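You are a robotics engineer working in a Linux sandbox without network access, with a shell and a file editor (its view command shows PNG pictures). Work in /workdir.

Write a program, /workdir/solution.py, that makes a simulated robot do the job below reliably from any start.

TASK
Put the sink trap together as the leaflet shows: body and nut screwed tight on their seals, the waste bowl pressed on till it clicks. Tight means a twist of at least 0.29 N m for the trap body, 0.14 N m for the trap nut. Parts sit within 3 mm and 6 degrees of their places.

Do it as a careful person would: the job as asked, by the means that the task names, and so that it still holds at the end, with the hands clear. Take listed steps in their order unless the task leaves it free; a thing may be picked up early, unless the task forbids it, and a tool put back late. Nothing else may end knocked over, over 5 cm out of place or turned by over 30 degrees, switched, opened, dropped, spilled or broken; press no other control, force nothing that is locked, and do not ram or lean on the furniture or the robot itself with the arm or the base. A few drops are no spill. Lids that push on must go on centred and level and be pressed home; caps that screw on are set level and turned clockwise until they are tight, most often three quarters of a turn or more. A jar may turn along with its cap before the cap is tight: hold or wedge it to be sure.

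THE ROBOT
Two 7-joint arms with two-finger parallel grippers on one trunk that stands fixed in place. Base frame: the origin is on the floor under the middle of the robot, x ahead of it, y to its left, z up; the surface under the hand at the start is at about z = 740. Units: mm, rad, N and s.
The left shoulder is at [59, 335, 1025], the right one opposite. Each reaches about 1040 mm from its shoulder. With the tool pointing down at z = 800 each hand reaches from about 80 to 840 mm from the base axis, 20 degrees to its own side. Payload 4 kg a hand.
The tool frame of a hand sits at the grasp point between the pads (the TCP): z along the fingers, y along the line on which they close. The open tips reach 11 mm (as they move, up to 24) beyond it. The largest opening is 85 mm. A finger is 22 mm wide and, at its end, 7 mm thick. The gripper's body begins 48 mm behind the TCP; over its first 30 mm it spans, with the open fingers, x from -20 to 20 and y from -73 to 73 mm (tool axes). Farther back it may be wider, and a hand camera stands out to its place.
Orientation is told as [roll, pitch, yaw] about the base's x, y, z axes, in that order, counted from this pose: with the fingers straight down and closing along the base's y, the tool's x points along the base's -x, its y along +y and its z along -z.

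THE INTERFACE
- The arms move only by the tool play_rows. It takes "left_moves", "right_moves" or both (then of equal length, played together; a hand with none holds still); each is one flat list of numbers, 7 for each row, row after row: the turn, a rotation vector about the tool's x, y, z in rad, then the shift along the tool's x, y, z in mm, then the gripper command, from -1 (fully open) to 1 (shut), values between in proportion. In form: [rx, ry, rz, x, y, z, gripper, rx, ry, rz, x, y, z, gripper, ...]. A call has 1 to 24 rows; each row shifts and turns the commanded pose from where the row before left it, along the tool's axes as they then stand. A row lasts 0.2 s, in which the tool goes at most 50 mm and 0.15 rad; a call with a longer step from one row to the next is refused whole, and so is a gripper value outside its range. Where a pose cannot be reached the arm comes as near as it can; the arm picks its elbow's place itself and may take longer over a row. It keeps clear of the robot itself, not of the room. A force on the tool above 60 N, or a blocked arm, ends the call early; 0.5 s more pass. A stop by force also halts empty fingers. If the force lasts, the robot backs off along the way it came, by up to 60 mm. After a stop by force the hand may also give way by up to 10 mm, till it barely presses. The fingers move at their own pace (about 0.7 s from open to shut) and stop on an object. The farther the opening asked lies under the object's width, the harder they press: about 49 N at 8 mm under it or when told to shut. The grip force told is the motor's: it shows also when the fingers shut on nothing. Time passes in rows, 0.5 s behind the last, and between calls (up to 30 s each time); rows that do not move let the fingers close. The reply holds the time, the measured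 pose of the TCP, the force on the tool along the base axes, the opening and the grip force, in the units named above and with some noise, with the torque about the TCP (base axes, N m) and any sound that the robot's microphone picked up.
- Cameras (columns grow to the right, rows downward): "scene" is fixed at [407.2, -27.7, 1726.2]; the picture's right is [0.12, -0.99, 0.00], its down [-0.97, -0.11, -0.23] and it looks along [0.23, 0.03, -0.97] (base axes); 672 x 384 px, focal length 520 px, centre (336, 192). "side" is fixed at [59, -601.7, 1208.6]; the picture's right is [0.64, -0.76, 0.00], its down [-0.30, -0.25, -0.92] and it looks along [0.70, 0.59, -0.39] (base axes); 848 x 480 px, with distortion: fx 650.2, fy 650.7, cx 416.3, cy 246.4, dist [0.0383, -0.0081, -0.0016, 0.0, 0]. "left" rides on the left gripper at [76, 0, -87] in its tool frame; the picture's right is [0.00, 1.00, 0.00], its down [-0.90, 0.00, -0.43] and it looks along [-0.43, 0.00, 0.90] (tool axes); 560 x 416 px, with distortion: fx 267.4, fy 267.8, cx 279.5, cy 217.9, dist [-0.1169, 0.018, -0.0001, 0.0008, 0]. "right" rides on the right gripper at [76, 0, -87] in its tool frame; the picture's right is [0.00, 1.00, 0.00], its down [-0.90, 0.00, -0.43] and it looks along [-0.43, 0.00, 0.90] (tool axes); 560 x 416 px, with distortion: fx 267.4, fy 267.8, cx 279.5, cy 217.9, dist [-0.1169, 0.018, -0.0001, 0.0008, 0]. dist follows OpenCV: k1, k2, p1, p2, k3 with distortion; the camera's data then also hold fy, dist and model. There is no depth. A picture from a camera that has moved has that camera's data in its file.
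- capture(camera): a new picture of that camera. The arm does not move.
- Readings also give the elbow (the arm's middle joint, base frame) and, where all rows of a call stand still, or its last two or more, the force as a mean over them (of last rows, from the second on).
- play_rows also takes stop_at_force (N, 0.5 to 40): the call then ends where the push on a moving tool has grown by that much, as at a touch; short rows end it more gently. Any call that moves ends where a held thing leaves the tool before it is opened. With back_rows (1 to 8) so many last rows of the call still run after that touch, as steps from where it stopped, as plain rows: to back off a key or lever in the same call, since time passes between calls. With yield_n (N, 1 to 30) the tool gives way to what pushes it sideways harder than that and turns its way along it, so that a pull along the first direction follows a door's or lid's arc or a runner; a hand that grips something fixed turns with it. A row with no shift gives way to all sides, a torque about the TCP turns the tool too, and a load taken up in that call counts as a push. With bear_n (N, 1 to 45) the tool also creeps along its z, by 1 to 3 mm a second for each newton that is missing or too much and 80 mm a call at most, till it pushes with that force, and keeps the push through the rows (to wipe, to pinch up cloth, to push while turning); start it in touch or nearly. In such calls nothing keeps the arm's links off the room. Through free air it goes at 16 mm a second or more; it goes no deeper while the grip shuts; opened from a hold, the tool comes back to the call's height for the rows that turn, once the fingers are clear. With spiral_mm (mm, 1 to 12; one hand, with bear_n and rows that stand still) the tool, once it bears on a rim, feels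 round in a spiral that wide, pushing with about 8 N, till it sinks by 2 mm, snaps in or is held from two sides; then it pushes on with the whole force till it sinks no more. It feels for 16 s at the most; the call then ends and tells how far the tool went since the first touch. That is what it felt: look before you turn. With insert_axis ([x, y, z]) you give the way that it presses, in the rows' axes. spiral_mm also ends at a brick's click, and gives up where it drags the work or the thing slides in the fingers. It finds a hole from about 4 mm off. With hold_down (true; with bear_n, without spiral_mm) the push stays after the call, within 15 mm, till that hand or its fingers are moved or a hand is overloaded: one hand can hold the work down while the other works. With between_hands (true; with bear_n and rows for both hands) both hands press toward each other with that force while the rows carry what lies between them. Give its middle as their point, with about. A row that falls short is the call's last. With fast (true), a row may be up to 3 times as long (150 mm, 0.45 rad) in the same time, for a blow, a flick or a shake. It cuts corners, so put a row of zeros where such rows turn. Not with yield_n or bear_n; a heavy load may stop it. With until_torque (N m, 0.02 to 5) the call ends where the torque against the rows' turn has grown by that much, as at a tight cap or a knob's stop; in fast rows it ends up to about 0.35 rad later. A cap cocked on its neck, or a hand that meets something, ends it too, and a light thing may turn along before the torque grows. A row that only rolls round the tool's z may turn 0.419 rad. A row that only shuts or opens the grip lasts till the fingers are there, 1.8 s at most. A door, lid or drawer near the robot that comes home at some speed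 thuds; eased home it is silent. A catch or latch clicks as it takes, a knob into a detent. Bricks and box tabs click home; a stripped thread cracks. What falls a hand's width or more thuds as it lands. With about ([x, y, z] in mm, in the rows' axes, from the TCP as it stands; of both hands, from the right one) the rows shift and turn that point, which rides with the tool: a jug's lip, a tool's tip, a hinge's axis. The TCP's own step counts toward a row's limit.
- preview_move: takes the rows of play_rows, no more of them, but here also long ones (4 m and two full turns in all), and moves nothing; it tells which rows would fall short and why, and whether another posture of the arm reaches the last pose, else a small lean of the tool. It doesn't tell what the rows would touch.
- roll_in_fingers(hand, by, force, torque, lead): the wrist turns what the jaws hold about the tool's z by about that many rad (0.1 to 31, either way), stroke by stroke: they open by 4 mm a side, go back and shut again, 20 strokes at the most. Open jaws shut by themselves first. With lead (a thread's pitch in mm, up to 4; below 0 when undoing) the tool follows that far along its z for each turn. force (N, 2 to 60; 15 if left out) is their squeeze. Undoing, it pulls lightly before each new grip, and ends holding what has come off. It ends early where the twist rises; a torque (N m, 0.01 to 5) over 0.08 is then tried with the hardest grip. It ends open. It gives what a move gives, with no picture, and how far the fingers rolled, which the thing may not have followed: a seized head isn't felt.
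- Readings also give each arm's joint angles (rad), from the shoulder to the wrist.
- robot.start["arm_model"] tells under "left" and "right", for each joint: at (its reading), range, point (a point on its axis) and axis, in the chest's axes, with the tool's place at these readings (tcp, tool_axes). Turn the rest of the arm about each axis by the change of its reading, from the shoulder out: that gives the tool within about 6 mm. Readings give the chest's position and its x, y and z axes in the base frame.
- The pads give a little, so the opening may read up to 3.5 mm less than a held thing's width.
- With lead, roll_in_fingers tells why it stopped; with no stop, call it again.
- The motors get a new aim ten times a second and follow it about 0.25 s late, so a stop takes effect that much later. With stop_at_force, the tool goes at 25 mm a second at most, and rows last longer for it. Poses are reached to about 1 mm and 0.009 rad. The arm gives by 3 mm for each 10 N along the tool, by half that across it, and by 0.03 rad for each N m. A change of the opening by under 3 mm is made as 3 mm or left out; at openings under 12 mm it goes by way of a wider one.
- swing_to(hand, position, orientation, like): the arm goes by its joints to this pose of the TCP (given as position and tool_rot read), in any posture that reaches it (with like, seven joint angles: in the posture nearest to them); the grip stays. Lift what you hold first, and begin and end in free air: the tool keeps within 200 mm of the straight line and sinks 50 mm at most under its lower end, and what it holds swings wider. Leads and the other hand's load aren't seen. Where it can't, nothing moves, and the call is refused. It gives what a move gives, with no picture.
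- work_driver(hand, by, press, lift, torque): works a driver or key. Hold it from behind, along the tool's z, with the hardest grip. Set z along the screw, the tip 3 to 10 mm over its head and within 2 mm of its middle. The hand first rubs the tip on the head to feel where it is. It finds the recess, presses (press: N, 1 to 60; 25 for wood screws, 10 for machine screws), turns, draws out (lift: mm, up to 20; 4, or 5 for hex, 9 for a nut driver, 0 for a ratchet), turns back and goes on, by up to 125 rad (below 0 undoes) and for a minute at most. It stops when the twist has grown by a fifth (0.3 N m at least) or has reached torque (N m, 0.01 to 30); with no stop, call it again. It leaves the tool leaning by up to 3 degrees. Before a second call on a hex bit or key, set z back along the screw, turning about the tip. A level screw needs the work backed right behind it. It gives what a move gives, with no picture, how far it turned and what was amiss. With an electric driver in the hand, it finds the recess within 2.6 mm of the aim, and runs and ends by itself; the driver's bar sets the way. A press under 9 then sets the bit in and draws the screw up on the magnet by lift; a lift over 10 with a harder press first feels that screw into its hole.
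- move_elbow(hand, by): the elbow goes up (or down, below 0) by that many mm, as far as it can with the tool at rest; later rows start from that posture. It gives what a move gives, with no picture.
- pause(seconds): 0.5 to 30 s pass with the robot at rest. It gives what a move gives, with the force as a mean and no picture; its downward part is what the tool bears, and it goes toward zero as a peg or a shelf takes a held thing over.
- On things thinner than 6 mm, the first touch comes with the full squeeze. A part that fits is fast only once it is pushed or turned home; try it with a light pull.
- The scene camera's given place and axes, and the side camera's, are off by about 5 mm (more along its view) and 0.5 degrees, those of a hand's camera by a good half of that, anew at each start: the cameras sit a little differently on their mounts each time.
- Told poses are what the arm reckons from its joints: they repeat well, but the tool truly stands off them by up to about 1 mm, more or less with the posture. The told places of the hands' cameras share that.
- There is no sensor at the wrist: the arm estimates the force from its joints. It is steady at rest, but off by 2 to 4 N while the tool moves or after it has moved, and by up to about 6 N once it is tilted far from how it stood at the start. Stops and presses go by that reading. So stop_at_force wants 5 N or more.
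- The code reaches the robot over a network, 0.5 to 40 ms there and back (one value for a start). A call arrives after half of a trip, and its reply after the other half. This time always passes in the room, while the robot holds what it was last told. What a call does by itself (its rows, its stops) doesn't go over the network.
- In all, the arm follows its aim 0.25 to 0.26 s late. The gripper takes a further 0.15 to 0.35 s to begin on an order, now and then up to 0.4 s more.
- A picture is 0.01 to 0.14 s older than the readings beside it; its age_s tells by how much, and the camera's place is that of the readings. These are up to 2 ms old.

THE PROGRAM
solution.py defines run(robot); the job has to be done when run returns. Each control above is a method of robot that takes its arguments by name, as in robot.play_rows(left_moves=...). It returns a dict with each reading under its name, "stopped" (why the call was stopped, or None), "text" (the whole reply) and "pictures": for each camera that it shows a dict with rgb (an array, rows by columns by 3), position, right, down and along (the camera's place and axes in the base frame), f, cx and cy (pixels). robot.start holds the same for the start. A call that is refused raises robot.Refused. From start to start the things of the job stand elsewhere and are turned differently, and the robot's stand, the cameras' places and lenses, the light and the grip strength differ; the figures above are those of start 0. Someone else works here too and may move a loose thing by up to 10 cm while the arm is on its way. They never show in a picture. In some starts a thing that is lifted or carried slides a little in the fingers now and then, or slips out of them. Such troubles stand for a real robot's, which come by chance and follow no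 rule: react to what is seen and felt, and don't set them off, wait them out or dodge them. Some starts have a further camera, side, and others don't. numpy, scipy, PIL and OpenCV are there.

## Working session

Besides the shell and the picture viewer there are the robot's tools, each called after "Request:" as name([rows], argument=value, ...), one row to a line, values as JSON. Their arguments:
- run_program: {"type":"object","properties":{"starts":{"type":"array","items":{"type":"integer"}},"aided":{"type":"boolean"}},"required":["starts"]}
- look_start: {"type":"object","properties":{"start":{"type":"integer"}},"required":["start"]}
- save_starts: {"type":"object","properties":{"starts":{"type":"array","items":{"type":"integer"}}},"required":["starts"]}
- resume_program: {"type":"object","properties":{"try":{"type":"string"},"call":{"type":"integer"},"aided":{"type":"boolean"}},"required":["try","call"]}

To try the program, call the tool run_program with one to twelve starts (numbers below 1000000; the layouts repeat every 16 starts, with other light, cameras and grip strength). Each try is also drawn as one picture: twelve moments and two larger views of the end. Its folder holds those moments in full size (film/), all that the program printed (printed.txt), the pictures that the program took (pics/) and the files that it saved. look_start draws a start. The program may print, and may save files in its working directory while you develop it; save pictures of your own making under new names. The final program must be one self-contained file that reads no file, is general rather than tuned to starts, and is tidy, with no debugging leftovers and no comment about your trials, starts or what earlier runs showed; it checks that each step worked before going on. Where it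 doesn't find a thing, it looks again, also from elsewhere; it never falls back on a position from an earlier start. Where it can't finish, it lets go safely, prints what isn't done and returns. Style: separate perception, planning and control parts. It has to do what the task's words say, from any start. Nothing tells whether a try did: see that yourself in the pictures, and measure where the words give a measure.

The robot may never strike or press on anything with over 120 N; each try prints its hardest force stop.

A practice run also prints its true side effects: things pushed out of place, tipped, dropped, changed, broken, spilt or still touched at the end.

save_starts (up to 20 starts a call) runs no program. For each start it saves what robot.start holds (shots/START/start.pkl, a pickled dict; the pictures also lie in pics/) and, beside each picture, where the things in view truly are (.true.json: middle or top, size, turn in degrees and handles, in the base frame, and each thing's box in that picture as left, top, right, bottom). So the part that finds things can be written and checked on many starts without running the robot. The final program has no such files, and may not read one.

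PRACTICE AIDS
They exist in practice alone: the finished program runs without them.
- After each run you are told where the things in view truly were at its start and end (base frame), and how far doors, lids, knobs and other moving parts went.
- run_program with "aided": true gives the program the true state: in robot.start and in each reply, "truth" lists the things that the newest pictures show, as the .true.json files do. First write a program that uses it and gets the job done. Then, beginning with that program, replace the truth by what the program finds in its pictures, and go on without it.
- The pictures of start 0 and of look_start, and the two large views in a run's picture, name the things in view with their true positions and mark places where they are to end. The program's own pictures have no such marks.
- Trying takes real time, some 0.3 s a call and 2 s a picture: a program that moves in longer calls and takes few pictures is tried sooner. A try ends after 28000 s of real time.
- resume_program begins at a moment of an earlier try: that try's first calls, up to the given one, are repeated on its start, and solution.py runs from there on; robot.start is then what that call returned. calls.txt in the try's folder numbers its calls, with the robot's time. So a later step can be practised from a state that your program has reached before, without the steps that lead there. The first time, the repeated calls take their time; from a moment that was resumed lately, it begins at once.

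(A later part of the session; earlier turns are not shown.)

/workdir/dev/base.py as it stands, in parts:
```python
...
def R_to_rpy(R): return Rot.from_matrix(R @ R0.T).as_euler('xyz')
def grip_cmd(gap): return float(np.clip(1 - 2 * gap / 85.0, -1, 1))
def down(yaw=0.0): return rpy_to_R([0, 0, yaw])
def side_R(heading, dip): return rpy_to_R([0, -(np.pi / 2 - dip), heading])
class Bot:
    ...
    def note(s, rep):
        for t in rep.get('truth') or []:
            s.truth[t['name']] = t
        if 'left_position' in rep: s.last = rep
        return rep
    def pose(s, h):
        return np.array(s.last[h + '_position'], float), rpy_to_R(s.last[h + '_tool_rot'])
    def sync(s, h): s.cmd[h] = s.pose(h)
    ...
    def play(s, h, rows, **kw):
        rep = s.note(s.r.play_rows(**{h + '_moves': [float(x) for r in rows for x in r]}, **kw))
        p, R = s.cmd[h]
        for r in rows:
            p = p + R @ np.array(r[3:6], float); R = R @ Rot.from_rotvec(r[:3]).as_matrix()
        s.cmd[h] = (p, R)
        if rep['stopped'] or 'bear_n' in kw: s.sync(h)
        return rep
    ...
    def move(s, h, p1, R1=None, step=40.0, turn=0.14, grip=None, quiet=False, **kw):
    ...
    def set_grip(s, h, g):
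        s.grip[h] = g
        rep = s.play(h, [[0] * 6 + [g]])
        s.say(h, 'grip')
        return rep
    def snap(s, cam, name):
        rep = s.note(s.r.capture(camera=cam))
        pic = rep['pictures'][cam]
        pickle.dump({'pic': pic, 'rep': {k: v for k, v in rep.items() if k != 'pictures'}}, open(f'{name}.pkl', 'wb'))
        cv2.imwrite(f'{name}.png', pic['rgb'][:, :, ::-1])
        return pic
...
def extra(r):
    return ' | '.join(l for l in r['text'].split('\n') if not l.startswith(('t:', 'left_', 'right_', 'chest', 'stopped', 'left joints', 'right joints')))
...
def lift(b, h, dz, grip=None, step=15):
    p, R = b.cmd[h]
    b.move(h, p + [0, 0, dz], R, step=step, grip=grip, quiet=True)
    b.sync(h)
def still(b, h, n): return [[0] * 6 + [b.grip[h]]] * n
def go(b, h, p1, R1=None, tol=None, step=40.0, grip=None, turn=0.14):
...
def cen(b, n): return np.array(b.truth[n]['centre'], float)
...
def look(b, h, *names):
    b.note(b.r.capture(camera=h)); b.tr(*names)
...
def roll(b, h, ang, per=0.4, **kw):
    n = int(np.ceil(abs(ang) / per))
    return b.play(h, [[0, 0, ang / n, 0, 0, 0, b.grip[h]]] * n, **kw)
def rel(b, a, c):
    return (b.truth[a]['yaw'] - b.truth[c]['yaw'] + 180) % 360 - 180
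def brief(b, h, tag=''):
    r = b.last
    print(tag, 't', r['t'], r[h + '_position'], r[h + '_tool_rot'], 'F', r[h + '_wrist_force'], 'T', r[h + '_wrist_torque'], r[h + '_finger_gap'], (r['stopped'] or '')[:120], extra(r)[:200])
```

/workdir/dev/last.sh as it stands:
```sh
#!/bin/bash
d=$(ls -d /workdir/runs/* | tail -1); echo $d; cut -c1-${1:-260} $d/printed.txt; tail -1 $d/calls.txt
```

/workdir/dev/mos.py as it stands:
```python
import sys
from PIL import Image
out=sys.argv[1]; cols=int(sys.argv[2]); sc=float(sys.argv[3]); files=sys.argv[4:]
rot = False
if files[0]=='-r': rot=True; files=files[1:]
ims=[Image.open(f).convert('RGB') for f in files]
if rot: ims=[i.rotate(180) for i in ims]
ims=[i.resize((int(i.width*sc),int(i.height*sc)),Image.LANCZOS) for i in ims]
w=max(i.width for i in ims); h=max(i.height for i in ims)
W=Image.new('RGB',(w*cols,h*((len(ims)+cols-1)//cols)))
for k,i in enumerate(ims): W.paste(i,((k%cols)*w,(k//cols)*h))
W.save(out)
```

```bash
cd /workdir; dev/last.sh 200 | grep -v "^grip left"
```

```text
/workdir/runs/019_start5
back t 130.2 [420.1, -0.7, 883.6] [0.002, 0.001, -2.082] F [-0.8, 1.0, 0.8] T [-0.22, 0.01, -0.06] 55.7  
      j [1.461, 1.007, 1.438, 1.635, -1.011, 1.422, -0.967] body -35.0 [785.0, 859.0] cup [421.0, -2.0, 767.0] -52.0 rel 17.0 seal [776.0, 781.0]
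grip t 135.2 [421.4, -2.5, 868.1] [-0.003, 0.007, -2.084] F [-3.3, 2.0, 15.1] T [0.14, 0.26, -0.06] 38.4  
      j [1.45, 1.026, 1.407, 1.637, -1.021, 1.396, -0.969] body -35.0 [785.0, 859.0] cup [422.0, -3.0, 767.0] -52.0 rel 17.0 seal [776.0, 781.0]
turn t 138.4 [422.3, -2.3, 867.1] [-0.003, 0.0, 2.404] F [-1.7, 0.8, 13.1] T [0.14, -0.13, 0.01] 38.4  
      j [1.306, 0.78, 0.965, 1.635, -0.7, 1.108, 0.592] body -138.0 [785.0, 859.0] cup [423.0, -2.0, 767.0] -54.0 rel -84.0 seal [776.0, 781.0]
turn t 141.7 [422.5, -2.6, 866.5] [-0.002, -0.004, 0.602] F [-1.8, 1.6, 13.4] T [-0.18, -0.03, 0.1] 38.4  
      j [1.004, 0.635, 0.412, 1.627, -0.295, 0.941, 2.053] body 119.0 [784.0, 858.0] cup [423.0, -2.0, 767.0] -55.0 rel 174.0 seal [776.0, 781.0]
back t 148.6 [421.3, -2.3, 882.1] [-0.002, 0.007, -2.08] F [-1.8, 0.7, -0.5] T [-0.1, -0.21, -0.12] 56.3  
      j [1.471, 1.11, 1.566, 1.625, -1.105, 1.539, -0.916] body 119.0 [784.0, 858.0] cup [423.0, -2.0, 767.0] -55.0 rel 174.0 seal [776.0, 781.0]
grip t 153.5 [423.5, -1.4, 867.5] [0.007, -0.002, -2.082] F [-4.5, 2.5, 14.8] T [-0.12, 0.02, 0.02] 38.1  
      j [1.463, 1.117, 1.536, 1.649, -1.127, 1.501, -0.895] body 119.0 [784.0, 858.0] cup [424.0, -2.0, 767.0] -55.0 rel 174.0 seal [776.0, 781.0]
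turn t 156.8 [424.5, -3.0, 866.6] [0.005, 0.008, 2.403] F [-3.0, 1.9, 15.4] T [-0.39, 0.0, 0.0] 38.1  
      j [1.375, 0.866, 1.148, 1.642, -0.85, 1.201, 0.712] body 16.0 [783.0, 857.0] cup [424.0, -2.0, 767.0] -56.0 rel 72.0 seal [776.0, 781.0]
turn t 160.0 [423.6, -2.6, 865.8] [-0.003, 0.007, 0.6] F [-3.4, 1.4, 13.1] T [-0.06, -0.09, 0.15] 38.1  
      j [1.114, 0.674, 0.613, 1.628, -0.454, 0.984, 2.192] body -88.0 [782.0, 856.0] cup [425.0, -3.0, 767.0] -57.0 rel -31.0 seal [776.0, 781.0]
back t 166.9 [423.1, -1.8, 882.8] [0.005, -0.002, -2.079] F [0.9, 0.6, 0.3] T [-0.12, 0.31, 0.01] 56.3  
      j [1.461, 1.044, 1.484, 1.63, -1.051, 1.461, -0.946] body -88.0 [782.0, 856.0] cup [424.0, -2.0, 767.0] -57.0 rel -31.0 seal [776.0, 781.0]
grip t 172.1 [424.4, -2.9, 865.8] [0.007, 0.004, -2.082] F [-4.4, 1.7, 15.8] T [0.11, -0.08, -0.04] 38.4  
      j [1.456, 1.063, 1.454, 1.642, -1.068, 1.424, -0.937] body -88.0 [782.0, 856.0] cup [425.0, -3.0, 767.0] -57.0 rel -31.0 seal [776.0, 781.0]
turn t 175.3 [427.1, -2.5, 864.4] [0.002, 0.012, 2.402] F [-0.5, 1.8, 13.5] T [-0.3, -0.11, 0.14] 38.1  
      j [1.326, 0.813, 1.031, 1.639, -0.766, 1.129, 0.649] body 170.0 [781.0, 855.0] cup [428.0, -3.0, 767.0] -63.0 rel -127.0 seal [776.0, 781.0]
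turn t 178.6 [426.4, -3.3, 863.7] [-0.009, -0.002, 0.602] F [-1.4, 0.9, 11.3] T [0.13, -0.21, 0.08] 38.1  
      j [1.04, 0.653, 0.485, 1.625, -0.358, 0.944, 2.108] body 67.0 [781.0, 855.0] cup [427.0, -4.0, 767.0] -140.0 rel -153.0 seal [776.0, 781.0]
back t 185.5 [424.4, -3.1, 879.4] [0.007, 0.004, -2.082] F [-0.6, 0.9, 0.8] T [-0.15, -0.01, -0.09] 56.3  
      j [1.464, 1.084, 1.524, 1.625, -1.087, 1.496, -0.925] body 67.0 [781.0, 855.0] cup [426.0, -3.0, 767.0] -140.0 rel -153.0 seal [776.0, 781.0]
grip t 189.9 [426.8, -3.7, 864.3] [-0.003, -0.002, -2.084] F [-3.4, 1.8, 15.6] T [-0.02, 0.13, -0.03] 38.4  
      j [1.445, 1.1, 1.489, 1.627, -1.101, 1.475, -0.92] body 68.0 [781.0, 855.0] cup [427.0, -4.0, 767.0] -140.0 rel -152.0 seal [776.0, 781.0]
turn t 193.2 [428.7, -4.7, 862.9] [-0.002, 0.002, 2.403] F [0.3, -1.5, 12.7] T [0.03, -0.09, 0.07] 38.1  
      j [1.344, 0.855, 1.089, 1.621, -0.81, 1.176, 0.672] body -32.0 [781.0, 855.0] cup [429.0, -5.0, 767.0] 121.0 rel -153.0 seal [776.0, 781.0]
turn t 196.5 [428.4, -5.7, 862.4] [-0.002, -0.001, 0.599] F [0.3, -0.2, 13.3] T [-0.07, 0.04, 0.26] 38.1  
      j [1.075, 0.675, 0.548, 1.609, -0.405, 0.97, 2.15] body -135.0 [781.0, 855.0] cup [429.0, -6.0, 767.0] 18.0 rel -153.0 seal [776.0, 781.0]
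back t 203.7 [426.7, -4.2, 877.4] [-0.003, 0.005, -2.075] F [-1.1, 2.4, -0.9] T [-0.54, -0.11, -0.03] 56.3  
      j [1.445, 1.047, 1.456, 1.607, -1.042, 1.454, -0.967] body -135.0 [781.0, 855.0] cup [429.0, -5.0, 767.0] 18.0 rel -153.0 seal [776.0, 781.0]
grip t 208.8 [429.7, -5.4, 863.6] [0.006, -0.005, -2.079] F [-4.8, 2.5, 15.9] T [-0.09, 0.04, 0.0] 38.4  
      j [1.435, 1.056, 1.424, 1.625, -1.065, 1.415, -0.951] body -135.0 [781.0, 855.0] cup [430.0, -6.0, 767.0] 18.0 rel -153.0 seal [776.0, 781.0]
turn t 212.1 [431.6, -6.3, 862.1] [0.002, 0.011, 2.409] F [-0.8, 0.7, 14.0] T [-0.16, -0.06, 0.18] 38.1  
      j [1.307, 0.819, 1.005, 1.618, -0.756, 1.127, 0.628] body 125.0 [781.0, 855.0] cup [432.0, -6.0, 767.0] -82.0 rel -153.0 seal [776.0, 781.0]
turn t 215.3 [430.2, -6.9, 861.8] [0.0, 0.0, 0.605] F [-3.6, 2.1, 14.5] T [-0.08, -0.16, -0.02] 38.1  
      j [1.021, 0.667, 0.463, 1.597, -0.344, 0.96, 2.091] body 23.0 [781.0, 855.0] cup [431.0, -7.0, 767.0] 178.0 rel -155.0 seal [776.0, 781.0]
182 216.0 s play_rows
```

```bash
cd /workdir; cat > dev/e14.py <<'EOF'
def run(robot):
    b = Bot(robot)
    h = 'left'
    def st(tag):
        r = b.last; t = b.truth
        print(tag, r[h + '_position'], r[h + '_tool_rot'], r[h + '_wrist_force'], r[h + '_wrist_torque'], t['trap body']['foot_top_z'], 'cup', t['trap cup']['centre'], 'rel', rel(b, 'trap body', 'trap cup'), (r['stopped'] or '')[:80], extra(r)[:100])
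    look(b, h)
    for N in (0, 15, 25, 35, 45):
        b.sync(h); lift(b, h, 12 + N / 2); p = b.pose(h)[0]
        go(b, h, [425, 0, p[2]], down(3.0))
        if N: b.move(h, [425, 0, 855], step=3, stop_at_force=5, quiet=True); b.play(h, still(b, h, 10), bear_n=N)
        st(f'N={N}')
        for k in range(7):
            roll(b, h, 0.3, per=0.1, **({'bear_n': N} if N else {})); st('   ')
EOF
cat dev/base.py dev/e14.py > solution.py
```

```text
(no output)
```

Request:
resume_program(try="runs/019_start5", call=182, aided=true)

```text
start 5: the program ran to its end; ended at 298 s after 54 calls; force stops 0; side effects: trap body is still touched; picture: runs/020_start5/film.png
truly, at the start (base frame, mm): trap cup middle [596.0, -35.0, 767.0], turned -6.0 degrees; cup seal middle [600.0, 167.0, 754.0], turned -86.0 degrees; dip pipe middle [700.0, 161.0, 794.0], turned -86.0 degrees; pipe seal middle [592.0, 263.0, 755.0], turned -86.0 degrees; waste strainer middle [687.0, -201.0, 752.0], turned -90.0 degrees; waste stopper middle [590.0, -295.0, 760.0], turned -90.0 degrees; trap body middle [685.0, 255.0, 781.0], turned -86.0 degrees; trap nut middle [591.0, -199.0, 755.0], turned -90.0 degrees; waste bowl middle [686.0, -293.0, 765.0], turned -90.0 degrees; parts tray middle [639.0, -247.0, 746.0], turned -90.0 degrees; parts tray middle [644.0, 219.0, 746.0], turned -86.0 degrees
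truly, at the end (base frame, mm): trap cup middle [427.0, -7.0, 767.0], turned -164.0 degrees; cup seal middle [427.0, -7.0, 779.0], turned 113.0 degrees; dip pipe middle [700.0, 161.0, 794.0], turned -86.0 degrees; pipe seal middle [592.0, 263.0, 755.0], turned -86.0 degrees; waste strainer middle [687.0, -201.0, 752.0], turned -90.0 degrees; waste stopper middle [590.0, -295.0, 760.0], turned -90.0 degrees; trap body middle [437.0, 2.0, 818.0], turned 40.0 degrees; trap nut middle [591.0, -199.0, 755.0], turned -90.0 degrees; waste bowl middle [686.0, -293.0, 765.0], turned -90.0 degrees; parts tray middle [639.0, -247.0, 746.0], turned -90.0 degrees; parts tray middle [644.0, 219.0, 746.0], turned -86.0 degrees
3.0, 767.0] rel -156.0  
    [425.5, -3.5, 861.9] [-0.002, 0.002, 1.206] [-1.5, -1.4, 20.6] [-0.05, 0.73, 0.2] [781.0, 855.0] cup [426.0, -3.0, 767.0] rel -156.0  
    [425.5, -3.2, 861.9] [0.0, 0.002, 0.907] [-4.5, -1.5, 23.9] [0.37, 0.2, 0.22] [781.0, 855.0] cup [426.0, -3.0, 767.0] rel -156.0  
N=35 [426.5, -0.7, 861.8] [0.002, 0.002, 2.995] [-6.1, 1.7, 31.0] [0.65, 0.28, 0.01] [781.0, 855.0] cup [427.0, -1.0, 767.0] rel -156.0  
    [428.7, -1.9, 861.9] [0.0, 0.005, 2.709] [-3.1, 0.1, 32.9] [0.57, 0.37, 0.29] [781.0, 855.0] cup [429.0, -2.0, 767.0] rel -156.0  
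    [428.5, -3.8, 861.8] [0.0, 0.012, 2.4] [-1.7, -2.1, 33.6] [0.38, 0.49, 0.21] [781.0, 855.0] cup [429.0, -4.0, 767.0] rel -156.0  
    [428.6, -4.1, 861.8] [0.0, 0.016, 2.105] [-1.3, -0.3, 34.1] [-0.08, 0.79, 0.29] [781.0, 855.0] cup [429.0, -4.0, 767.0] rel -156.0  
    [428.5, -5.7, 861.8] [-0.002, 0.014, 1.801] [-1.0, -2.1, 31.4] [-0.11, 0.54, 0.17] [781.0, 855.0] cup [429.0, -6.0, 767.0] rel -156.0  
    [428.5, -5.4, 861.8] [0.0, 0.01, 1.501] [-6.7, 0.6, 35.8] [-0.12, -0.34, 0.03] [781.0, 855.0] cup [429.0, -5.0, 767.0] rel -156.0  
    [426.7, -5.4, 861.8] [-0.002, 0.009, 1.206] [-6.4, -2.3, 34.7] [0.37, 0.21, 0.01] [781.0, 855.0] cup [427.0, -6.0, 767.0] rel -156.0  
    [426.7, -4.9, 861.8] [-0.002, 0.004, 0.903] [-3.9, -1.0, 33.6] [0.37, 0.75, 0.17] [781.0, 855.0] cup [427.0, -5.0, 767.0] rel -156.0  
N=45 [428.8, -1.9, 861.7] [-0.002, 0.007, 2.995] [-4.1, 6.6, 45.8] [-0.04, 0.61, 0.1] [781.0, 855.0] cup [429.0, -2.0, 767.0] rel -156.0  
    [430.3, -4.1, 861.6] [0.002, 0.01, 2.699] [-4.1, 0.3, 41.3] [0.08, 0.02, 0.09] [781.0, 855.0] cup [431.0, -4.0, 767.0] rel -156.0  
    [430.2, -5.0, 861.9] [-0.002, 0.016, 2.4] [-1.9, 1.1, 43.0] [-0.23, 0.77, 0.26] [781.0, 855.0] cup [431.0, -5.0, 767.0] rel -156.0  
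    [429.9, -6.3, 861.8] [-0.002, 0.017, 2.098] [-0.4, 1.2, 41.2] [-0.45, 0.76, 0.21] [781.0, 855.0] cup [431.0, -6.0, 767.0] rel -156.0  
    [429.4, -7.4, 861.8] [-0.002, 0.021, 1.801] [-2.6, -2.2, 42.4] [0.26, 0.26, 0.23] [781.0, 855.0] cup [430.0, -8.0, 767.0] rel -156.0  
    [429.1, -7.4, 861.8] [-0.002, 0.017, 1.501] [-5.5, 0.2, 48.3] [0.11, 0.66, 0.3] [781.0, 855.0] cup [430.0, -7.0, 767.0] rel -157.0  
    [427.4, -7.8, 861.7] [-0.002, 0.01, 1.204] [-5.6, -1.6, 44.5] [0.1, 0.83, 0.47] [781.0, 855.0] cup [428.0, -8.0, 767.0] rel -157.0  
    [426.4, -6.9, 861.8] [-0.002, 0.005, 0.904] [-5.1, -0.7, 41.8] [0.14, 0.88, 0.19] [781.0, 855.0] cup [427.0, -7.0, 767.0] rel -156.0
```

```bash
cd /workdir; dev/last.sh 200 | grep -v "^grip left"
```

```text
/workdir/runs/020_start5
N=0 [424.8, -0.2, 869.3] [0.003, 0.007, 2.995] [0.1, 0.0, -1.3] [0.07, 0.12, 0.08] [788.0, 863.0] cup [426.0, -1.0, 775.0] rel -155.0  
    [424.3, -0.2, 869.4] [0.002, 0.005, 2.697] [-0.9, 0.6, -0.3] [-0.13, -0.05, -0.12] [788.0, 863.0] cup [425.0, 0.0, 775.0] rel -156.0  
    [424.9, 0.9, 869.1] [0.002, 0.005, 2.398] [-0.4, 1.0, -1.0] [-0.17, 0.03, -0.1] [788.0, 863.0] cup [425.0, 1.0, 774.0] rel -156.0  
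    [425.0, 0.4, 869.5] [0.0, 0.005, 2.098] [-1.1, 0.8, -1.6] [0.01, 0.12, 0.03] [788.0, 863.0] cup [425.0, 0.0, 775.0] rel -156.0  
    [425.3, 0.2, 869.9] [-0.003, 0.0, 1.798] [-1.3, 0.7, -0.8] [-0.12, 0.04, -0.01] [789.0, 863.0] cup [426.0, 1.0, 775.0] rel -156.0  
    [425.4, 0.2, 869.8] [-0.005, 0.0, 1.502] [-1.0, -0.1, -1.8] [-0.02, -0.14, -0.02] [789.0, 863.0] cup [427.0, 1.0, 775.0] rel -156.0  
    [425.0, 0.4, 869.3] [-0.003, -0.002, 1.203] [-0.4, 0.8, -0.9] [-0.09, -0.02, -0.02] [788.0, 863.0] cup [426.0, 1.0, 775.0] rel -156.0  
    [425.2, 0.7, 869.4] [-0.004, 0.0, 0.902] [-1.2, -0.1, -1.0] [-0.09, -0.01, 0.08] [788.0, 863.0] cup [426.0, 1.0, 775.0] rel -155.0  
N=15 [425.7, -0.4, 861.8] [0.0, 0.003, 2.991] [-2.4, 0.3, 14.3] [0.13, 0.11, -0.01] [781.0, 855.0] cup [426.0, -1.0, 767.0] rel -156.0  
    [426.5, -0.7, 861.8] [0.0, 0.004, 2.7] [-1.3, 1.2, 14.1] [-0.06, 0.29, 0.06] [781.0, 855.0] cup [427.0, 0.0, 767.0] rel -155.0  
    [426.6, -1.1, 861.8] [0.0, 0.005, 2.398] [-1.8, 0.8, 14.6] [0.06, -0.06, -0.13] [781.0, 855.0] cup [427.0, -1.0, 767.0] rel -156.0  
    [426.4, -2.1, 861.7] [0.0, 0.003, 2.098] [-0.4, -0.6, 12.4] [-0.08, 0.14, 0.03] [781.0, 855.0] cup [427.0, -2.0, 767.0] rel -156.0  
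    [425.9, -1.6, 861.8] [0.0, 0.005, 1.798] [-3.5, 0.8, 15.9] [0.23, 0.17, 0.17] [781.0, 855.0] cup [426.0, -1.0, 767.0] rel -156.0  
    [425.8, -1.4, 861.8] [0.0, 0.003, 1.498] [-2.5, -1.3, 13.3] [0.22, 0.31, 0.11] [781.0, 855.0] cup [426.0, -1.0, 767.0] rel -156.0  
    [425.7, -1.3, 861.8] [0.0, 0.002, 1.197] [-0.3, 0.6, 13.8] [-0.05, 0.47, 0.04] [781.0, 855.0] cup [426.0, -1.0, 767.0] rel -156.0  
    [425.6, -0.9, 861.9] [0.0, 0.0, 0.897] [-2.1, 0.5, 14.5] [0.26, 0.35, -0.02] [781.0, 855.0] cup [426.0, -1.0, 767.0] rel -156.0  
N=25 [427.0, -0.4, 861.9] [0.0, 0.005, 3.004] [-0.6, 3.4, 25.3] [0.02, 0.51, 0.04] [781.0, 855.0] cup [427.0, 0.0, 767.0] rel -156.0  
    [427.4, -1.1, 861.8] [0.0, 0.004, 2.704] [-1.8, 1.4, 21.7] [0.08, -0.1, 0.3] [781.0, 855.0] cup [428.0, -1.0, 767.0] rel -156.0  
    [427.9, -2.0, 861.9] [0.0, 0.005, 2.41] [-0.5, 0.1, 23.1] [0.11, -0.14, 0.09] [781.0, 855.0] cup [428.0, -2.0, 767.0] rel -156.0  
    [427.2, -2.6, 861.8] [0.0, 0.005, 2.11] [-1.7, -1.2, 24.1] [0.11, 0.41, 0.25] [781.0, 855.0] cup [428.0, -3.0, 767.0] rel -156.0  
    [426.5, -3.4, 861.7] [0.0, 0.007, 1.806] [-0.7, 0.4, 23.7] [-0.36, 0.63, 0.09] [781.0, 855.0] cup [427.0, -3.0, 767.0] rel -156.0  
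    [425.5, -3.2, 861.9] [-0.002, 0.007, 1.505] [-4.1, -0.5, 26.6] [0.34, 0.75, 0.07] [781.0, 855.0] cup [426.0, -3.0, 767.0] rel -156.0  
    [425.5, -3.5, 861.9] [-0.002, 0.002, 1.206] [-1.5, -1.4, 20.6] [-0.05, 0.73, 0.2] [781.0, 855.0] cup [426.0, -3.0, 767.0] rel -156.0  
    [425.5, -3.2, 861.9] [0.0, 0.002, 0.907] [-4.5, -1.5, 23.9] [0.37, 0.2, 0.22] [781.0, 855.0] cup [426.0, -3.0, 767.0] rel -156.0  
N=35 [426.5, -0.7, 861.8] [0.002, 0.002, 2.995] [-6.1, 1.7, 31.0] [0.65, 0.28, 0.01] [781.0, 855.0] cup [427.0, -1.0, 767.0] rel -156.0  
    [428.7, -1.9, 861.9] [0.0, 0.005, 2.709] [-3.1, 0.1, 32.9] [0.57, 0.37, 0.29] [781.0, 855.0] cup [429.0, -2.0, 767.0] rel -156.0  
    [428.5, -3.8, 861.8] [0.0, 0.012, 2.4] [-1.7, -2.1, 33.6] [0.38, 0.49, 0.21] [781.0, 855.0] cup [429.0, -4.0, 767.0] rel -156.0  
    [428.6, -4.1, 861.8] [0.0, 0.016, 2.105] [-1.3, -0.3, 34.1] [-0.08, 0.79, 0.29] [781.0, 855.0] cup [429.0, -4.0, 767.0] rel -156.0  
    [428.5, -5.7, 861.8] [-0.002, 0.014, 1.801] [-1.0, -2.1, 31.4] [-0.11, 0.54, 0.17] [781.0, 855.0] cup [429.0, -6.0, 767.0] rel -156.0  
    [428.5, -5.4, 861.8] [0.0, 0.01, 1.501] [-6.7, 0.6, 35.8] [-0.12, -0.34, 0.03] [781.0, 855.0] cup [429.0, -5.0, 767.0] rel -156.0  
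    [426.7, -5.4, 861.8] [-0.002, 0.009, 1.206] [-6.4, -2.3, 34.7] [0.37, 0.21, 0.01] [781.0, 855.0] cup [427.0, -6.0, 767.0] rel -156.0  
    [426.7, -4.9, 861.8] [-0.002, 0.004, 0.903] [-3.9, -1.0, 33.6] [0.37, 0.75, 0.17] [781.0, 855.0] cup [427.0, -5.0, 767.0] rel -156.0  
N=45 [428.8, -1.9, 861.7] [-0.002, 0.007, 2.995] [-4.1, 6.6, 45.8] [-0.04, 0.61, 0.1] [781.0, 855.0] cup [429.0, -2.0, 767.0] rel -156.0  
    [430.3, -4.1, 861.6] [0.002, 0.01, 2.699] [-4.1, 0.3, 41.3] [0.08, 0.02, 0.09] [781.0, 855.0] cup [431.0, -4.0, 767.0] rel -156.0  
    [430.2, -5.0, 861.9] [-0.002, 0.016, 2.4] [-1.9, 1.1, 43.0] [-0.23, 0.77, 0.26] [781.0, 855.0] cup [431.0, -5.0, 767.0] rel -156.0  
    [429.9, -6.3, 861.8] [-0.002, 0.017, 2.098] [-0.4, 1.2, 41.2] [-0.45, 0.76, 0.21] [781.0, 855.0] cup [431.0, -6.0, 767.0] rel -156.0  
    [429.4, -7.4, 861.8] [-0.002, 0.021, 1.801] [-2.6, -2.2, 42.4] [0.26, 0.26, 0.23] [781.0, 855.0] cup [430.0, -8.0, 767.0] rel -156.0  
    [429.1, -7.4, 861.8] [-0.002, 0.017, 1.501] [-5.5, 0.2, 48.3] [0.11, 0.66, 0.3] [781.0, 855.0] cup [430.0, -7.0, 767.0] rel -157.0  
    [427.4, -7.8, 861.7] [-0.002, 0.01, 1.204] [-5.6, -1.6, 44.5] [0.1, 0.83, 0.47] [781.0, 855.0] cup [428.0, -8.0, 767.0] rel -157.0  
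    [426.4, -6.9, 861.8] [-0.002, 0.005, 0.904] [-5.1, -0.7, 41.8] [0.14, 0.88, 0.19] [781.0, 855.0] cup [427.0, -7.0, 767.0] rel -156.0  
236 297.5 s play_rows
```

```bash
cd /workdir; cat >> dev/base.py <<'EOF'
def vise_R(heading, dip): return side_R(heading, dip) @ Rot.from_rotvec([0, 0, np.pi]).as_matrix()
EOF
cat > dev/e15.py <<'EOF'
def run(robot):
    b = Bot(robot)
    h = 'left'; v = 'right'
    def st(tag):
        r = b.last; t = b.truth
        print(tag, r[h + '_position'], r[h + '_tool_rot'], r[h + '_wrist_force'], r[h + '_wrist_torque'], '|', r[v + '_wrist_torque'], 'cup', t['trap cup']['centre'], t['trap cup']['yaw'], 'rel', rel(b, 'trap body', 'trap cup'), (r['stopped'] or '')[:80], extra(r)[:200])
    look(b, h)
    b.sync(h); lift(b, h, 8); go(b, h, [420, 0, 866], down(0.6 + 1.17)); go(b, h, [420, 0, 861.5])
    b.set_grip(h, grip_cmd(56)); go(b, h, [420, 0, 880]); go(b, h, [420, 0, 880], down(1.57)); look(b, h, 'trap body', 'trap cup')
    c = cen(b, 'trap cup'); go(b, h, [c[0], c[1], 863], tol=0.5); b.set_grip(h, 1)
    dip = np.radians(27); R = vise_R(np.pi / 2, dip)
    p = np.array([c[0], c[1], 764]) - 5 * R[:, 2]
    rep = b.note(robot.swing_to(hand=v, position=list(p - 150 * R[:, 2]), orientation=list(R_to_rpy(R)))); b.sync(v); print(rep['text'])
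    b.snap(v, 'v0')
    for d in (80, 40, 20, 10, 0):
        go(b, v, p - d * R[:, 2], R, step=15); brief(b, v, d)
    b.snap(v, 'v1'); b.snap(h, 'v2')
    b.set_grip(v, 1); st('vise'); b.snap(v, 'v3'); b.snap('scene', 'v4')
    print(b.last['text'])
EOF
cat dev/base.py dev/e15.py > solution.py
```

```text
(no output)
```

Request:
resume_program(try="runs/019_start5", call=182, aided=true)

```text
start 5: the program ran to its end; ended at 234 s after 22 calls; force stops 0; side effects: trap cup is still touched; trap seal is still touched; trap body is still touched; picture: runs/021_start5/film.png
truly, at the start (base frame, mm): trap cup middle [596.0, -35.0, 767.0], turned -6.0 degrees; cup seal middle [600.0, 167.0, 754.0], turned -86.0 degrees; dip pipe middle [700.0, 161.0, 794.0], turned -86.0 degrees; pipe seal middle [592.0, 263.0, 755.0], turned -86.0 degrees; waste strainer middle [687.0, -201.0, 752.0], turned -90.0 degrees; waste stopper middle [590.0, -295.0, 760.0], turned -90.0 degrees; trap body middle [685.0, 255.0, 781.0], turned -86.0 degrees; trap nut middle [591.0, -199.0, 755.0], turned -90.0 degrees; waste bowl middle [686.0, -293.0, 765.0], turned -90.0 degrees; parts tray middle [639.0, -247.0, 746.0], turned -90.0 degrees; parts tray middle [644.0, 219.0, 746.0], turned -86.0 degrees
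truly, at the end (base frame, mm): trap cup middle [421.0, 0.0, 767.0], turned -115.0 degrees; cup seal middle [421.0, 1.0, 779.0], turned 162.0 degrees; dip pipe middle [700.0, 161.0, 794.0], turned -86.0 degrees; pipe seal middle [592.0, 263.0, 755.0], turned -86.0 degrees; waste strainer middle [687.0, -201.0, 752.0], turned -90.0 degrees; waste stopper middle [590.0, -295.0, 760.0], turned -90.0 degrees; trap body middle [422.0, 14.0, 818.0], turned 89.0 degrees; trap nut middle [591.0, -199.0, 755.0], turned -90.0 degrees; waste bowl middle [686.0, -293.0, 765.0], turned -90.0 degrees; parts tray middle [644.0, 219.0, 746.0], turned -86.0 degrees; parts tray middle [639.0, -247.0, 746.0], turned -90.0 degrees
1.0, 0.0, 767.0] yaw -115.0 tilt 0 [740.0, 794.0] {}
grip left t 224.6 p [421.0, 0.3, 862.9] [0.001, 0.0, 1.571] F [-1.1, 0.2, 1.0] T [0.03, -0.06, -0.08] gap 38.7 36.6  
t: 227.5
left_position: [421.0, 0.3, 862.9]
left_tool_rot: [0.001, 0.0, 1.571]
left_wrist_force: [-0.9, 0.4, 1.2]
left_wrist_torque: [0.01, -0.05, -0.07]
left_finger_gap: 38.7
left_grip_force: 36.1
left_joint angles: [1.173, 0.695, 0.709, 1.646, -0.52, 1.0, 1.283]
left_elbow: [172.0, 81.1, 1345.0]
right_position: [421.1, -137.8, 833.9]
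right_tool_rot: [0.002, 1.1, -1.569]
right_wrist_force: [2.8, 1.2, 2.2]
right_wrist_torque: [-0.31, -0.07, 0.56]
right_finger_gap: 85.1
right_grip_force: 0.1
right_joint angles: [-0.867, 1.243, -0.97, 2.089, -0.372, 0.433, 2.176]
right_elbow: [309.9, -638.1, 1165.0]
chest position: [0.1, 0.1, 1024.8]
chest axes: [[1.0, 0.0, 0.0], [0.0, 1.0, 0.0], [0.0, 0.0, 1.0]]
80 t 229.0 [420.8, -75.8, 803.3] [0.003, 1.1, -1.564] F [1.5, 0.8, 3.8] T [-0.47, -0.04, 0.28] 85.1  
40 t 230.1 [420.8, -40.4, 784.5] [0.005, 1.1, -1.564] F [2.4, 0.6, 1.4] T [-0.04, -0.06, 0.29] 85.1  
20 t 231.0 [421.1, -22.2, 775.5] [0.007, 1.099, -1.564] F [2.7, 0.1, 3.1] T [-0.27, -0.05, 0.47] 85.1  
10 t 231.7 [421.0, -13.2, 770.3] [0.005, 1.1, -1.565] F [2.5, 0.4, 2.4] T [-0.21, -0.11, 0.48] 85.1  
0 t 232.4 [420.9, -4.5, 765.7] [-0.009, 1.101, -1.583] F [1.3, 1.0, 2.4] T [-0.17, -0.2, 0.31] 85.1  
grip right t 234.3 p [421.5, -4.8, 766.4] [-0.007, 1.101, -1.583] F [1.6, 0.3, 1.7] T [-0.05, -0.1, 0.3] gap 57.6 36.9  
vise [420.8, 0.3, 862.9] [0.003, 0.0, 1.571] [-1.4, -0.2, 1.0] [0.09, -0.03, -0.1] | [-0.05, -0.1, 0.3] cup [421.0, 0.0, 767.0] -115.0 rel -156.0  
t: 234.3
left_position: [420.8, 0.3, 862.9]
left_tool_rot: [0.003, 0.0, 1.571]
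left_wrist_force: [-1.4, -0.2, 1.0]
left_mean force: [-1.16, -0.11, 1.12]
left_wrist_torque: [0.09, -0.03, -0.1]
left_finger_gap: 38.7
left_grip_force: 37.1
left_joint angles: [1.173, 0.695, 0.709, 1.646, -0.52, 1.0, 1.281]
left_elbow: [172.0, 81.1, 1345.0]
right_position: [421.5, -4.8, 766.4]
right_tool_rot: [-0.007, 1.101, -1.583]
right_wrist_force: [1.6, 0.3, 1.7]
right_mean force: [1.45, 0.49, 1.89]
right_wrist_torque: [-0.05, -0.1, 0.3]
right_finger_gap: 57.6
right_grip_force: 36.9
right_joint angles: [-0.564, 1.531, -1.038, 2.059, -0.36, 0.026, 2.168]
right_elbow: [411.0, -562.0, 1047.1]
right joints allow a turn about the tool's z of: [6.283, -2.618]
chest position: [0.1, 0.1, 1024.8]
chest axes: [[1.0, 0.0, 0.0], [0.0, 1.0, 0.0], [0.0, 0.0, 1.0]]
```

```bash
cd /workdir; dev/last.sh 330; d=$(ls -d runs/* | tail -1); python dev/mos.py view/a.png 2 1.3 $d/v{0,1,2,4}.png
```

```text
/workdir/runs/021_start5
grip left t 220.9 p [420.0, 0.2, 862.0] [-0.003, 0.002, 1.765] F [0.0, 0.4, 0.1] T [-0.04, 0.07, 0.08] gap 56.3 0.1  
   truth trap body [421.0, 14.0, 818.0] yaw 89.0 tilt 0 [781.0, 855.0] {}
   truth trap cup [421.0, 0.0, 767.0] yaw -115.0 tilt 0 [740.0, 794.0] {}
grip left t 224.6 p [421.0, 0.3, 862.9] [0.001, 0.0, 1.571] F [-1.1, 0.2, 1.0] T [0.03, -0.06, -0.08] gap 38.7 36.6  
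t: 227.5
left_position: [421.0, 0.3, 862.9]
left_tool_rot: [0.001, 0.0, 1.571]
left_wrist_force: [-0.9, 0.4, 1.2]
left_wrist_torque: [0.01, -0.05, -0.07]
left_finger_gap: 38.7
left_grip_force: 36.1
left_joint angles: [1.173, 0.695, 0.709, 1.646, -0.52, 1.0, 1.283]
left_elbow: [172.0, 81.1, 1345.0]
right_position: [421.1, -137.8, 833.9]
right_tool_rot: [0.002, 1.1, -1.569]
right_wrist_force: [2.8, 1.2, 2.2]
right_wrist_torque: [-0.31, -0.07, 0.56]
right_finger_gap: 85.1
right_grip_force: 0.1
right_joint angles: [-0.867, 1.243, -0.97, 2.089, -0.372, 0.433, 2.176]
right_elbow: [309.9, -638.1, 1165.0]
chest position: [0.1, 0.1, 1024.8]
chest axes: [[1.0, 0.0, 0.0], [0.0, 1.0, 0.0], [0.0, 0.0, 1.0]]
80 t 229.0 [420.8, -75.8, 803.3] [0.003, 1.1, -1.564] F [1.5, 0.8, 3.8] T [-0.47, -0.04, 0.28] 85.1  
40 t 230.1 [420.8, -40.4, 784.5] [0.005, 1.1, -1.564] F [2.4, 0.6, 1.4] T [-0.04, -0.06, 0.29] 85.1  
20 t 231.0 [421.1, -22.2, 775.5] [0.007, 1.099, -1.564] F [2.7, 0.1, 3.1] T [-0.27, -0.05, 0.47] 85.1  
10 t 231.7 [421.0, -13.2, 770.3] [0.005, 1.1, -1.565] F [2.5, 0.4, 2.4] T [-0.21, -0.11, 0.48] 85.1  
0 t 232.4 [420.9, -4.5, 765.7] [-0.009, 1.101, -1.583] F [1.3, 1.0, 2.4] T [-0.17, -0.2, 0.31] 85.1  
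grip right t 234.3 p [421.5, -4.8, 766.4] [-0.007, 1.101, -1.583] F [1.6, 0.3, 1.7] T [-0.05, -0.1, 0.3] gap 57.6 36.9  
vise [420.8, 0.3, 862.9] [0.003, 0.0, 1.571] [-1.4, -0.2, 1.0] [0.09, -0.03, -0.1] | [-0.05, -0.1, 0.3] cup [421.0, 0.0, 767.0] -115.0 rel -156.0  
t: 234.3
left_position: [420.8, 0.3, 862.9]
left_tool_rot: [0.003, 0.0, 1.571]
left_wrist_force: [-1.4, -0.2, 1.0]
left_mean force: [-1.16, -0.11, 1.12]
left_wrist_torque: [0.09, -0.03, -0.1]
left_finger_gap: 38.7
left_grip_force: 37.1
left_joint angles: [1.173, 0.695, 0.709, 1.646, -0.52, 1.0, 1.281]
left_elbow: [172.0, 81.1, 1345.0]
right_position: [421.5, -4.8, 766.4]
right_tool_rot: [-0.007, 1.101, -1.583]
right_wrist_force: [1.6, 0.3, 1.7]
right_mean force: [1.45, 0.49, 1.89]
right_wrist_torque: [-0.05, -0.1, 0.3]
right_finger_gap: 57.6
right_grip_force: 36.9
right_joint angles: [-0.564, 1.531, -1.038, 2.059, -0.36, 0.026, 2.168]
right_elbow: [411.0, -562.0, 1047.1]
right joints allow a turn about the tool's z of: [6.283, -2.618]
chest position: [0.1, 0.1, 1024.8]
chest axes: [[1.0, 0.0, 0.0], [0.0, 1.0, 0.0], [0.0, 0.0, 1.0]]
204 234.3 s capture
```

View /workdir/view/a.png

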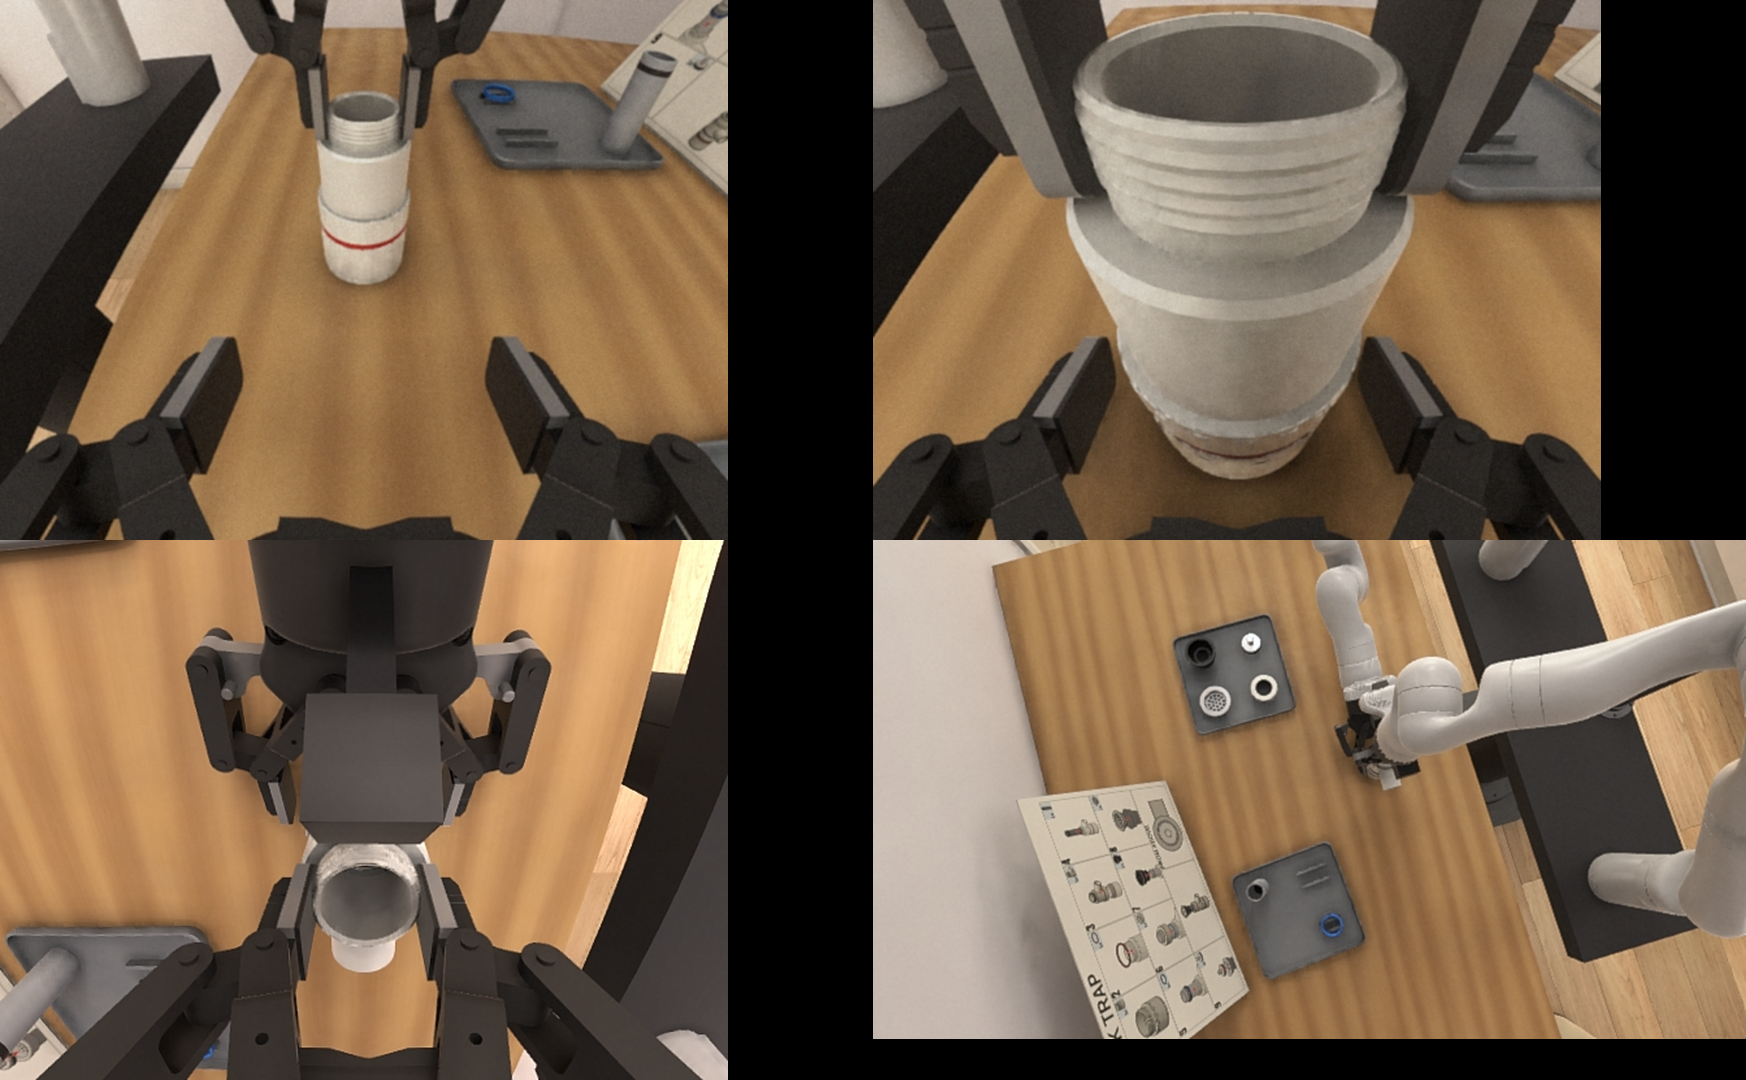

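```bash
cd /workdir; cat > dev/e16.py <<'EOF'
def run(robot):
    b = Bot(robot)
    h = 'left'; v = 'right'
    def st(tag):
        r = b.last; t = b.truth
        print(tag, r[h + '_position'], r[h + '_tool_rot'][2], r[h + '_wrist_force'], r[h + '_wrist_torque'], '|', r[v + '_tool_rot'][2], r[v + '_wrist_torque'][2], 'cup', t['trap cup']['yaw'], 'body', t['trap body']['yaw'], 'rel', rel(b, 'trap body', 'trap cup'), (r['stopped'] or '')[:80], extra(r)[:200])
    look(b, h); st('start')
    for k in range(30):
        roll(b, h, 0.012); st(k)
EOF
cat dev/base.py dev/e16.py > solution.py
```

```text
(no output)
```

Request:
resume_program(try="runs/021_start5", call=204, aided=true)

```text
start 5: the program ran to its end; ended at 256 s after 31 calls; force stops 0; side effects: trap cup is still touched; trap seal is still touched; trap body is still touched; picture: runs/022_start5/film.png
truly, at the start (base frame, mm): trap cup middle [596.0, -35.0, 767.0], turned -6.0 degrees; cup seal middle [600.0, 167.0, 754.0], turned -86.0 degrees; dip pipe middle [700.0, 161.0, 794.0], turned -86.0 degrees; pipe seal middle [592.0, 263.0, 755.0], turned -86.0 degrees; waste strainer middle [687.0, -201.0, 752.0], turned -90.0 degrees; waste stopper middle [590.0, -295.0, 760.0], turned -90.0 degrees; trap body middle [685.0, 255.0, 781.0], turned -86.0 degrees; trap nut middle [591.0, -199.0, 755.0], turned -90.0 degrees; waste bowl middle [686.0, -293.0, 765.0], turned -90.0 degrees; parts tray middle [639.0, -247.0, 746.0], turned -90.0 degrees; parts tray middle [644.0, 219.0, 746.0], turned -86.0 degrees
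truly, at the end (base frame, mm): trap cup middle [422.0, 0.0, 767.0], turned -117.0 degrees; cup seal middle [422.0, 0.0, 779.0], turned 160.0 degrees; dip pipe middle [700.0, 161.0, 794.0], turned -86.0 degrees; pipe seal middle [592.0, 263.0, 755.0], turned -86.0 degrees; waste strainer middle [687.0, -201.0, 752.0], turned -90.0 degrees; waste stopper middle [590.0, -295.0, 760.0], turned -90.0 degrees; trap body middle [422.0, 13.0, 818.0], turned 87.0 degrees; trap nut middle [591.0, -199.0, 755.0], turned -90.0 degrees; waste bowl middle [686.0, -293.0, 765.0], turned -90.0 degrees; parts tray middle [644.0, 219.0, 746.0], turned -86.0 degrees; parts tray middle [639.0, -247.0, 746.0], turned -90.0 degrees
1.1, 0.3, -0.5] [-0.07, 0.14, 0.53] | -1.599 -0.26 cup -116.0 body 88.0 rel -156.0  
9 [421.1, -0.1, 862.9] 1.464 [-0.1, 0.3, -0.5] [-0.08, 0.25, 0.42] | -1.597 -0.24 cup -116.0 body 88.0 rel -156.0  
10 [421.1, -0.1, 862.9] 1.452 [-0.6, 0.2, -0.1] [-0.03, 0.14, 0.36] | -1.597 -0.23 cup -116.0 body 88.0 rel -156.0  
11 [421.1, 0.0, 862.9] 1.44 [0.0, 0.5, 0.2] [-0.11, 0.2, 0.36] | -1.597 -0.22 cup -116.0 body 88.0 rel -156.0  
12 [421.0, 0.1, 862.9] 1.424 [-0.5, 1.4, 0.4] [-0.12, 0.14, 0.27] | -1.594 -0.1 cup -116.0 body 88.0 rel -156.0  
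13 [421.0, 0.1, 862.9] 1.414 [-0.9, 0.7, 0.5] [-0.06, 0.06, 0.29] | -1.594 -0.1 cup -116.0 body 88.0 rel -156.0  
14 [420.9, 0.2, 862.9] 1.402 [-0.7, 0.9, 0.0] [-0.14, 0.11, 0.27] | -1.594 -0.09 cup -116.0 body 88.0 rel -156.0  
15 [421.1, 0.3, 862.9] 1.393 [-0.7, 0.2, -1.4] [-0.01, 0.02, 0.35] | -1.595 -0.16 cup -116.0 body 88.0 rel -156.0  
16 [421.1, 0.2, 862.8] 1.382 [-0.4, -0.1, -1.3] [0.03, 0.07, 0.43] | -1.597 -0.25 cup -116.0 body 88.0 rel -156.0  
17 [421.2, 0.3, 862.8] 1.372 [0.0, 0.0, -0.3] [0.02, 0.11, 0.47] | -1.597 -0.28 cup -116.0 body 88.0 rel -156.0  
18 [421.2, 0.3, 862.8] 1.363 [0.0, -0.2, -0.2] [0.04, 0.14, 0.56] | -1.599 -0.33 cup -116.0 body 88.0 rel -156.0  
19 [421.3, 0.3, 862.8] 1.349 [-0.4, -0.2, 0.4] [-0.04, 0.05, 0.63] | -1.6 -0.35 cup -116.0 body 88.0 rel -156.0  
20 [421.3, 0.4, 862.8] 1.338 [-0.6, -0.4, -0.3] [0.03, 0.02, 0.68] | -1.6 -0.39 cup -116.0 body 88.0 rel -156.0  
21 [421.4, 0.2, 862.8] 1.328 [-1.2, 0.0, 0.2] [-0.05, -0.13, 0.73] | -1.602 -0.46 cup -116.0 body 88.0 rel -156.0  
22 [421.3, 0.3, 862.9] 1.314 [-0.7, 0.2, 0.1] [-0.15, -0.04, 0.69] | -1.604 -0.5 cup -116.0 body 88.0 rel -156.0  
23 [421.4, 0.3, 862.8] 1.309 [-0.7, 0.0, 0.3] [-0.09, -0.07, 0.75] | -1.604 -0.55 cup -116.0 body 87.0 rel -157.0  
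24 [421.4, 0.3, 862.8] 1.297 [-0.5, -0.3, 0.5] [-0.1, -0.01, 0.76] | -1.606 -0.57 cup -116.0 body 87.0 rel -157.0  
25 [421.5, 0.3, 862.8] 1.286 [-0.8, -0.2, 0.6] [-0.05, -0.09, 0.82] | -1.608 -0.62 cup -117.0 body 87.0 rel -156.0  
26 [421.6, 0.3, 862.7] 1.272 [-0.3, 0.5, -0.5] [-0.09, 0.04, 0.83] | -1.609 -0.66 cup -117.0 body 87.0 rel -156.0  
27 [421.6, 0.0, 862.7] 1.26 [1.2, 1.1, -0.8] [-0.13, 0.16, 0.88] | -1.609 -0.69 cup -117.0 body 87.0 rel -156.0  
28 [420.9, 0.5, 862.7] 1.251 [0.0, 1.7, 0.8] [-0.2, 0.03, 0.85] | -1.606 -0.72 cup -117.0 body 87.0 rel -156.0  
29 [421.3, 0.6, 862.7] 1.234 [-0.4, 0.4, 1.1] [-0.1, -0.08, 0.85] | -1.606 -0.71 cup -117.0 body 87.0 rel -156.0
```

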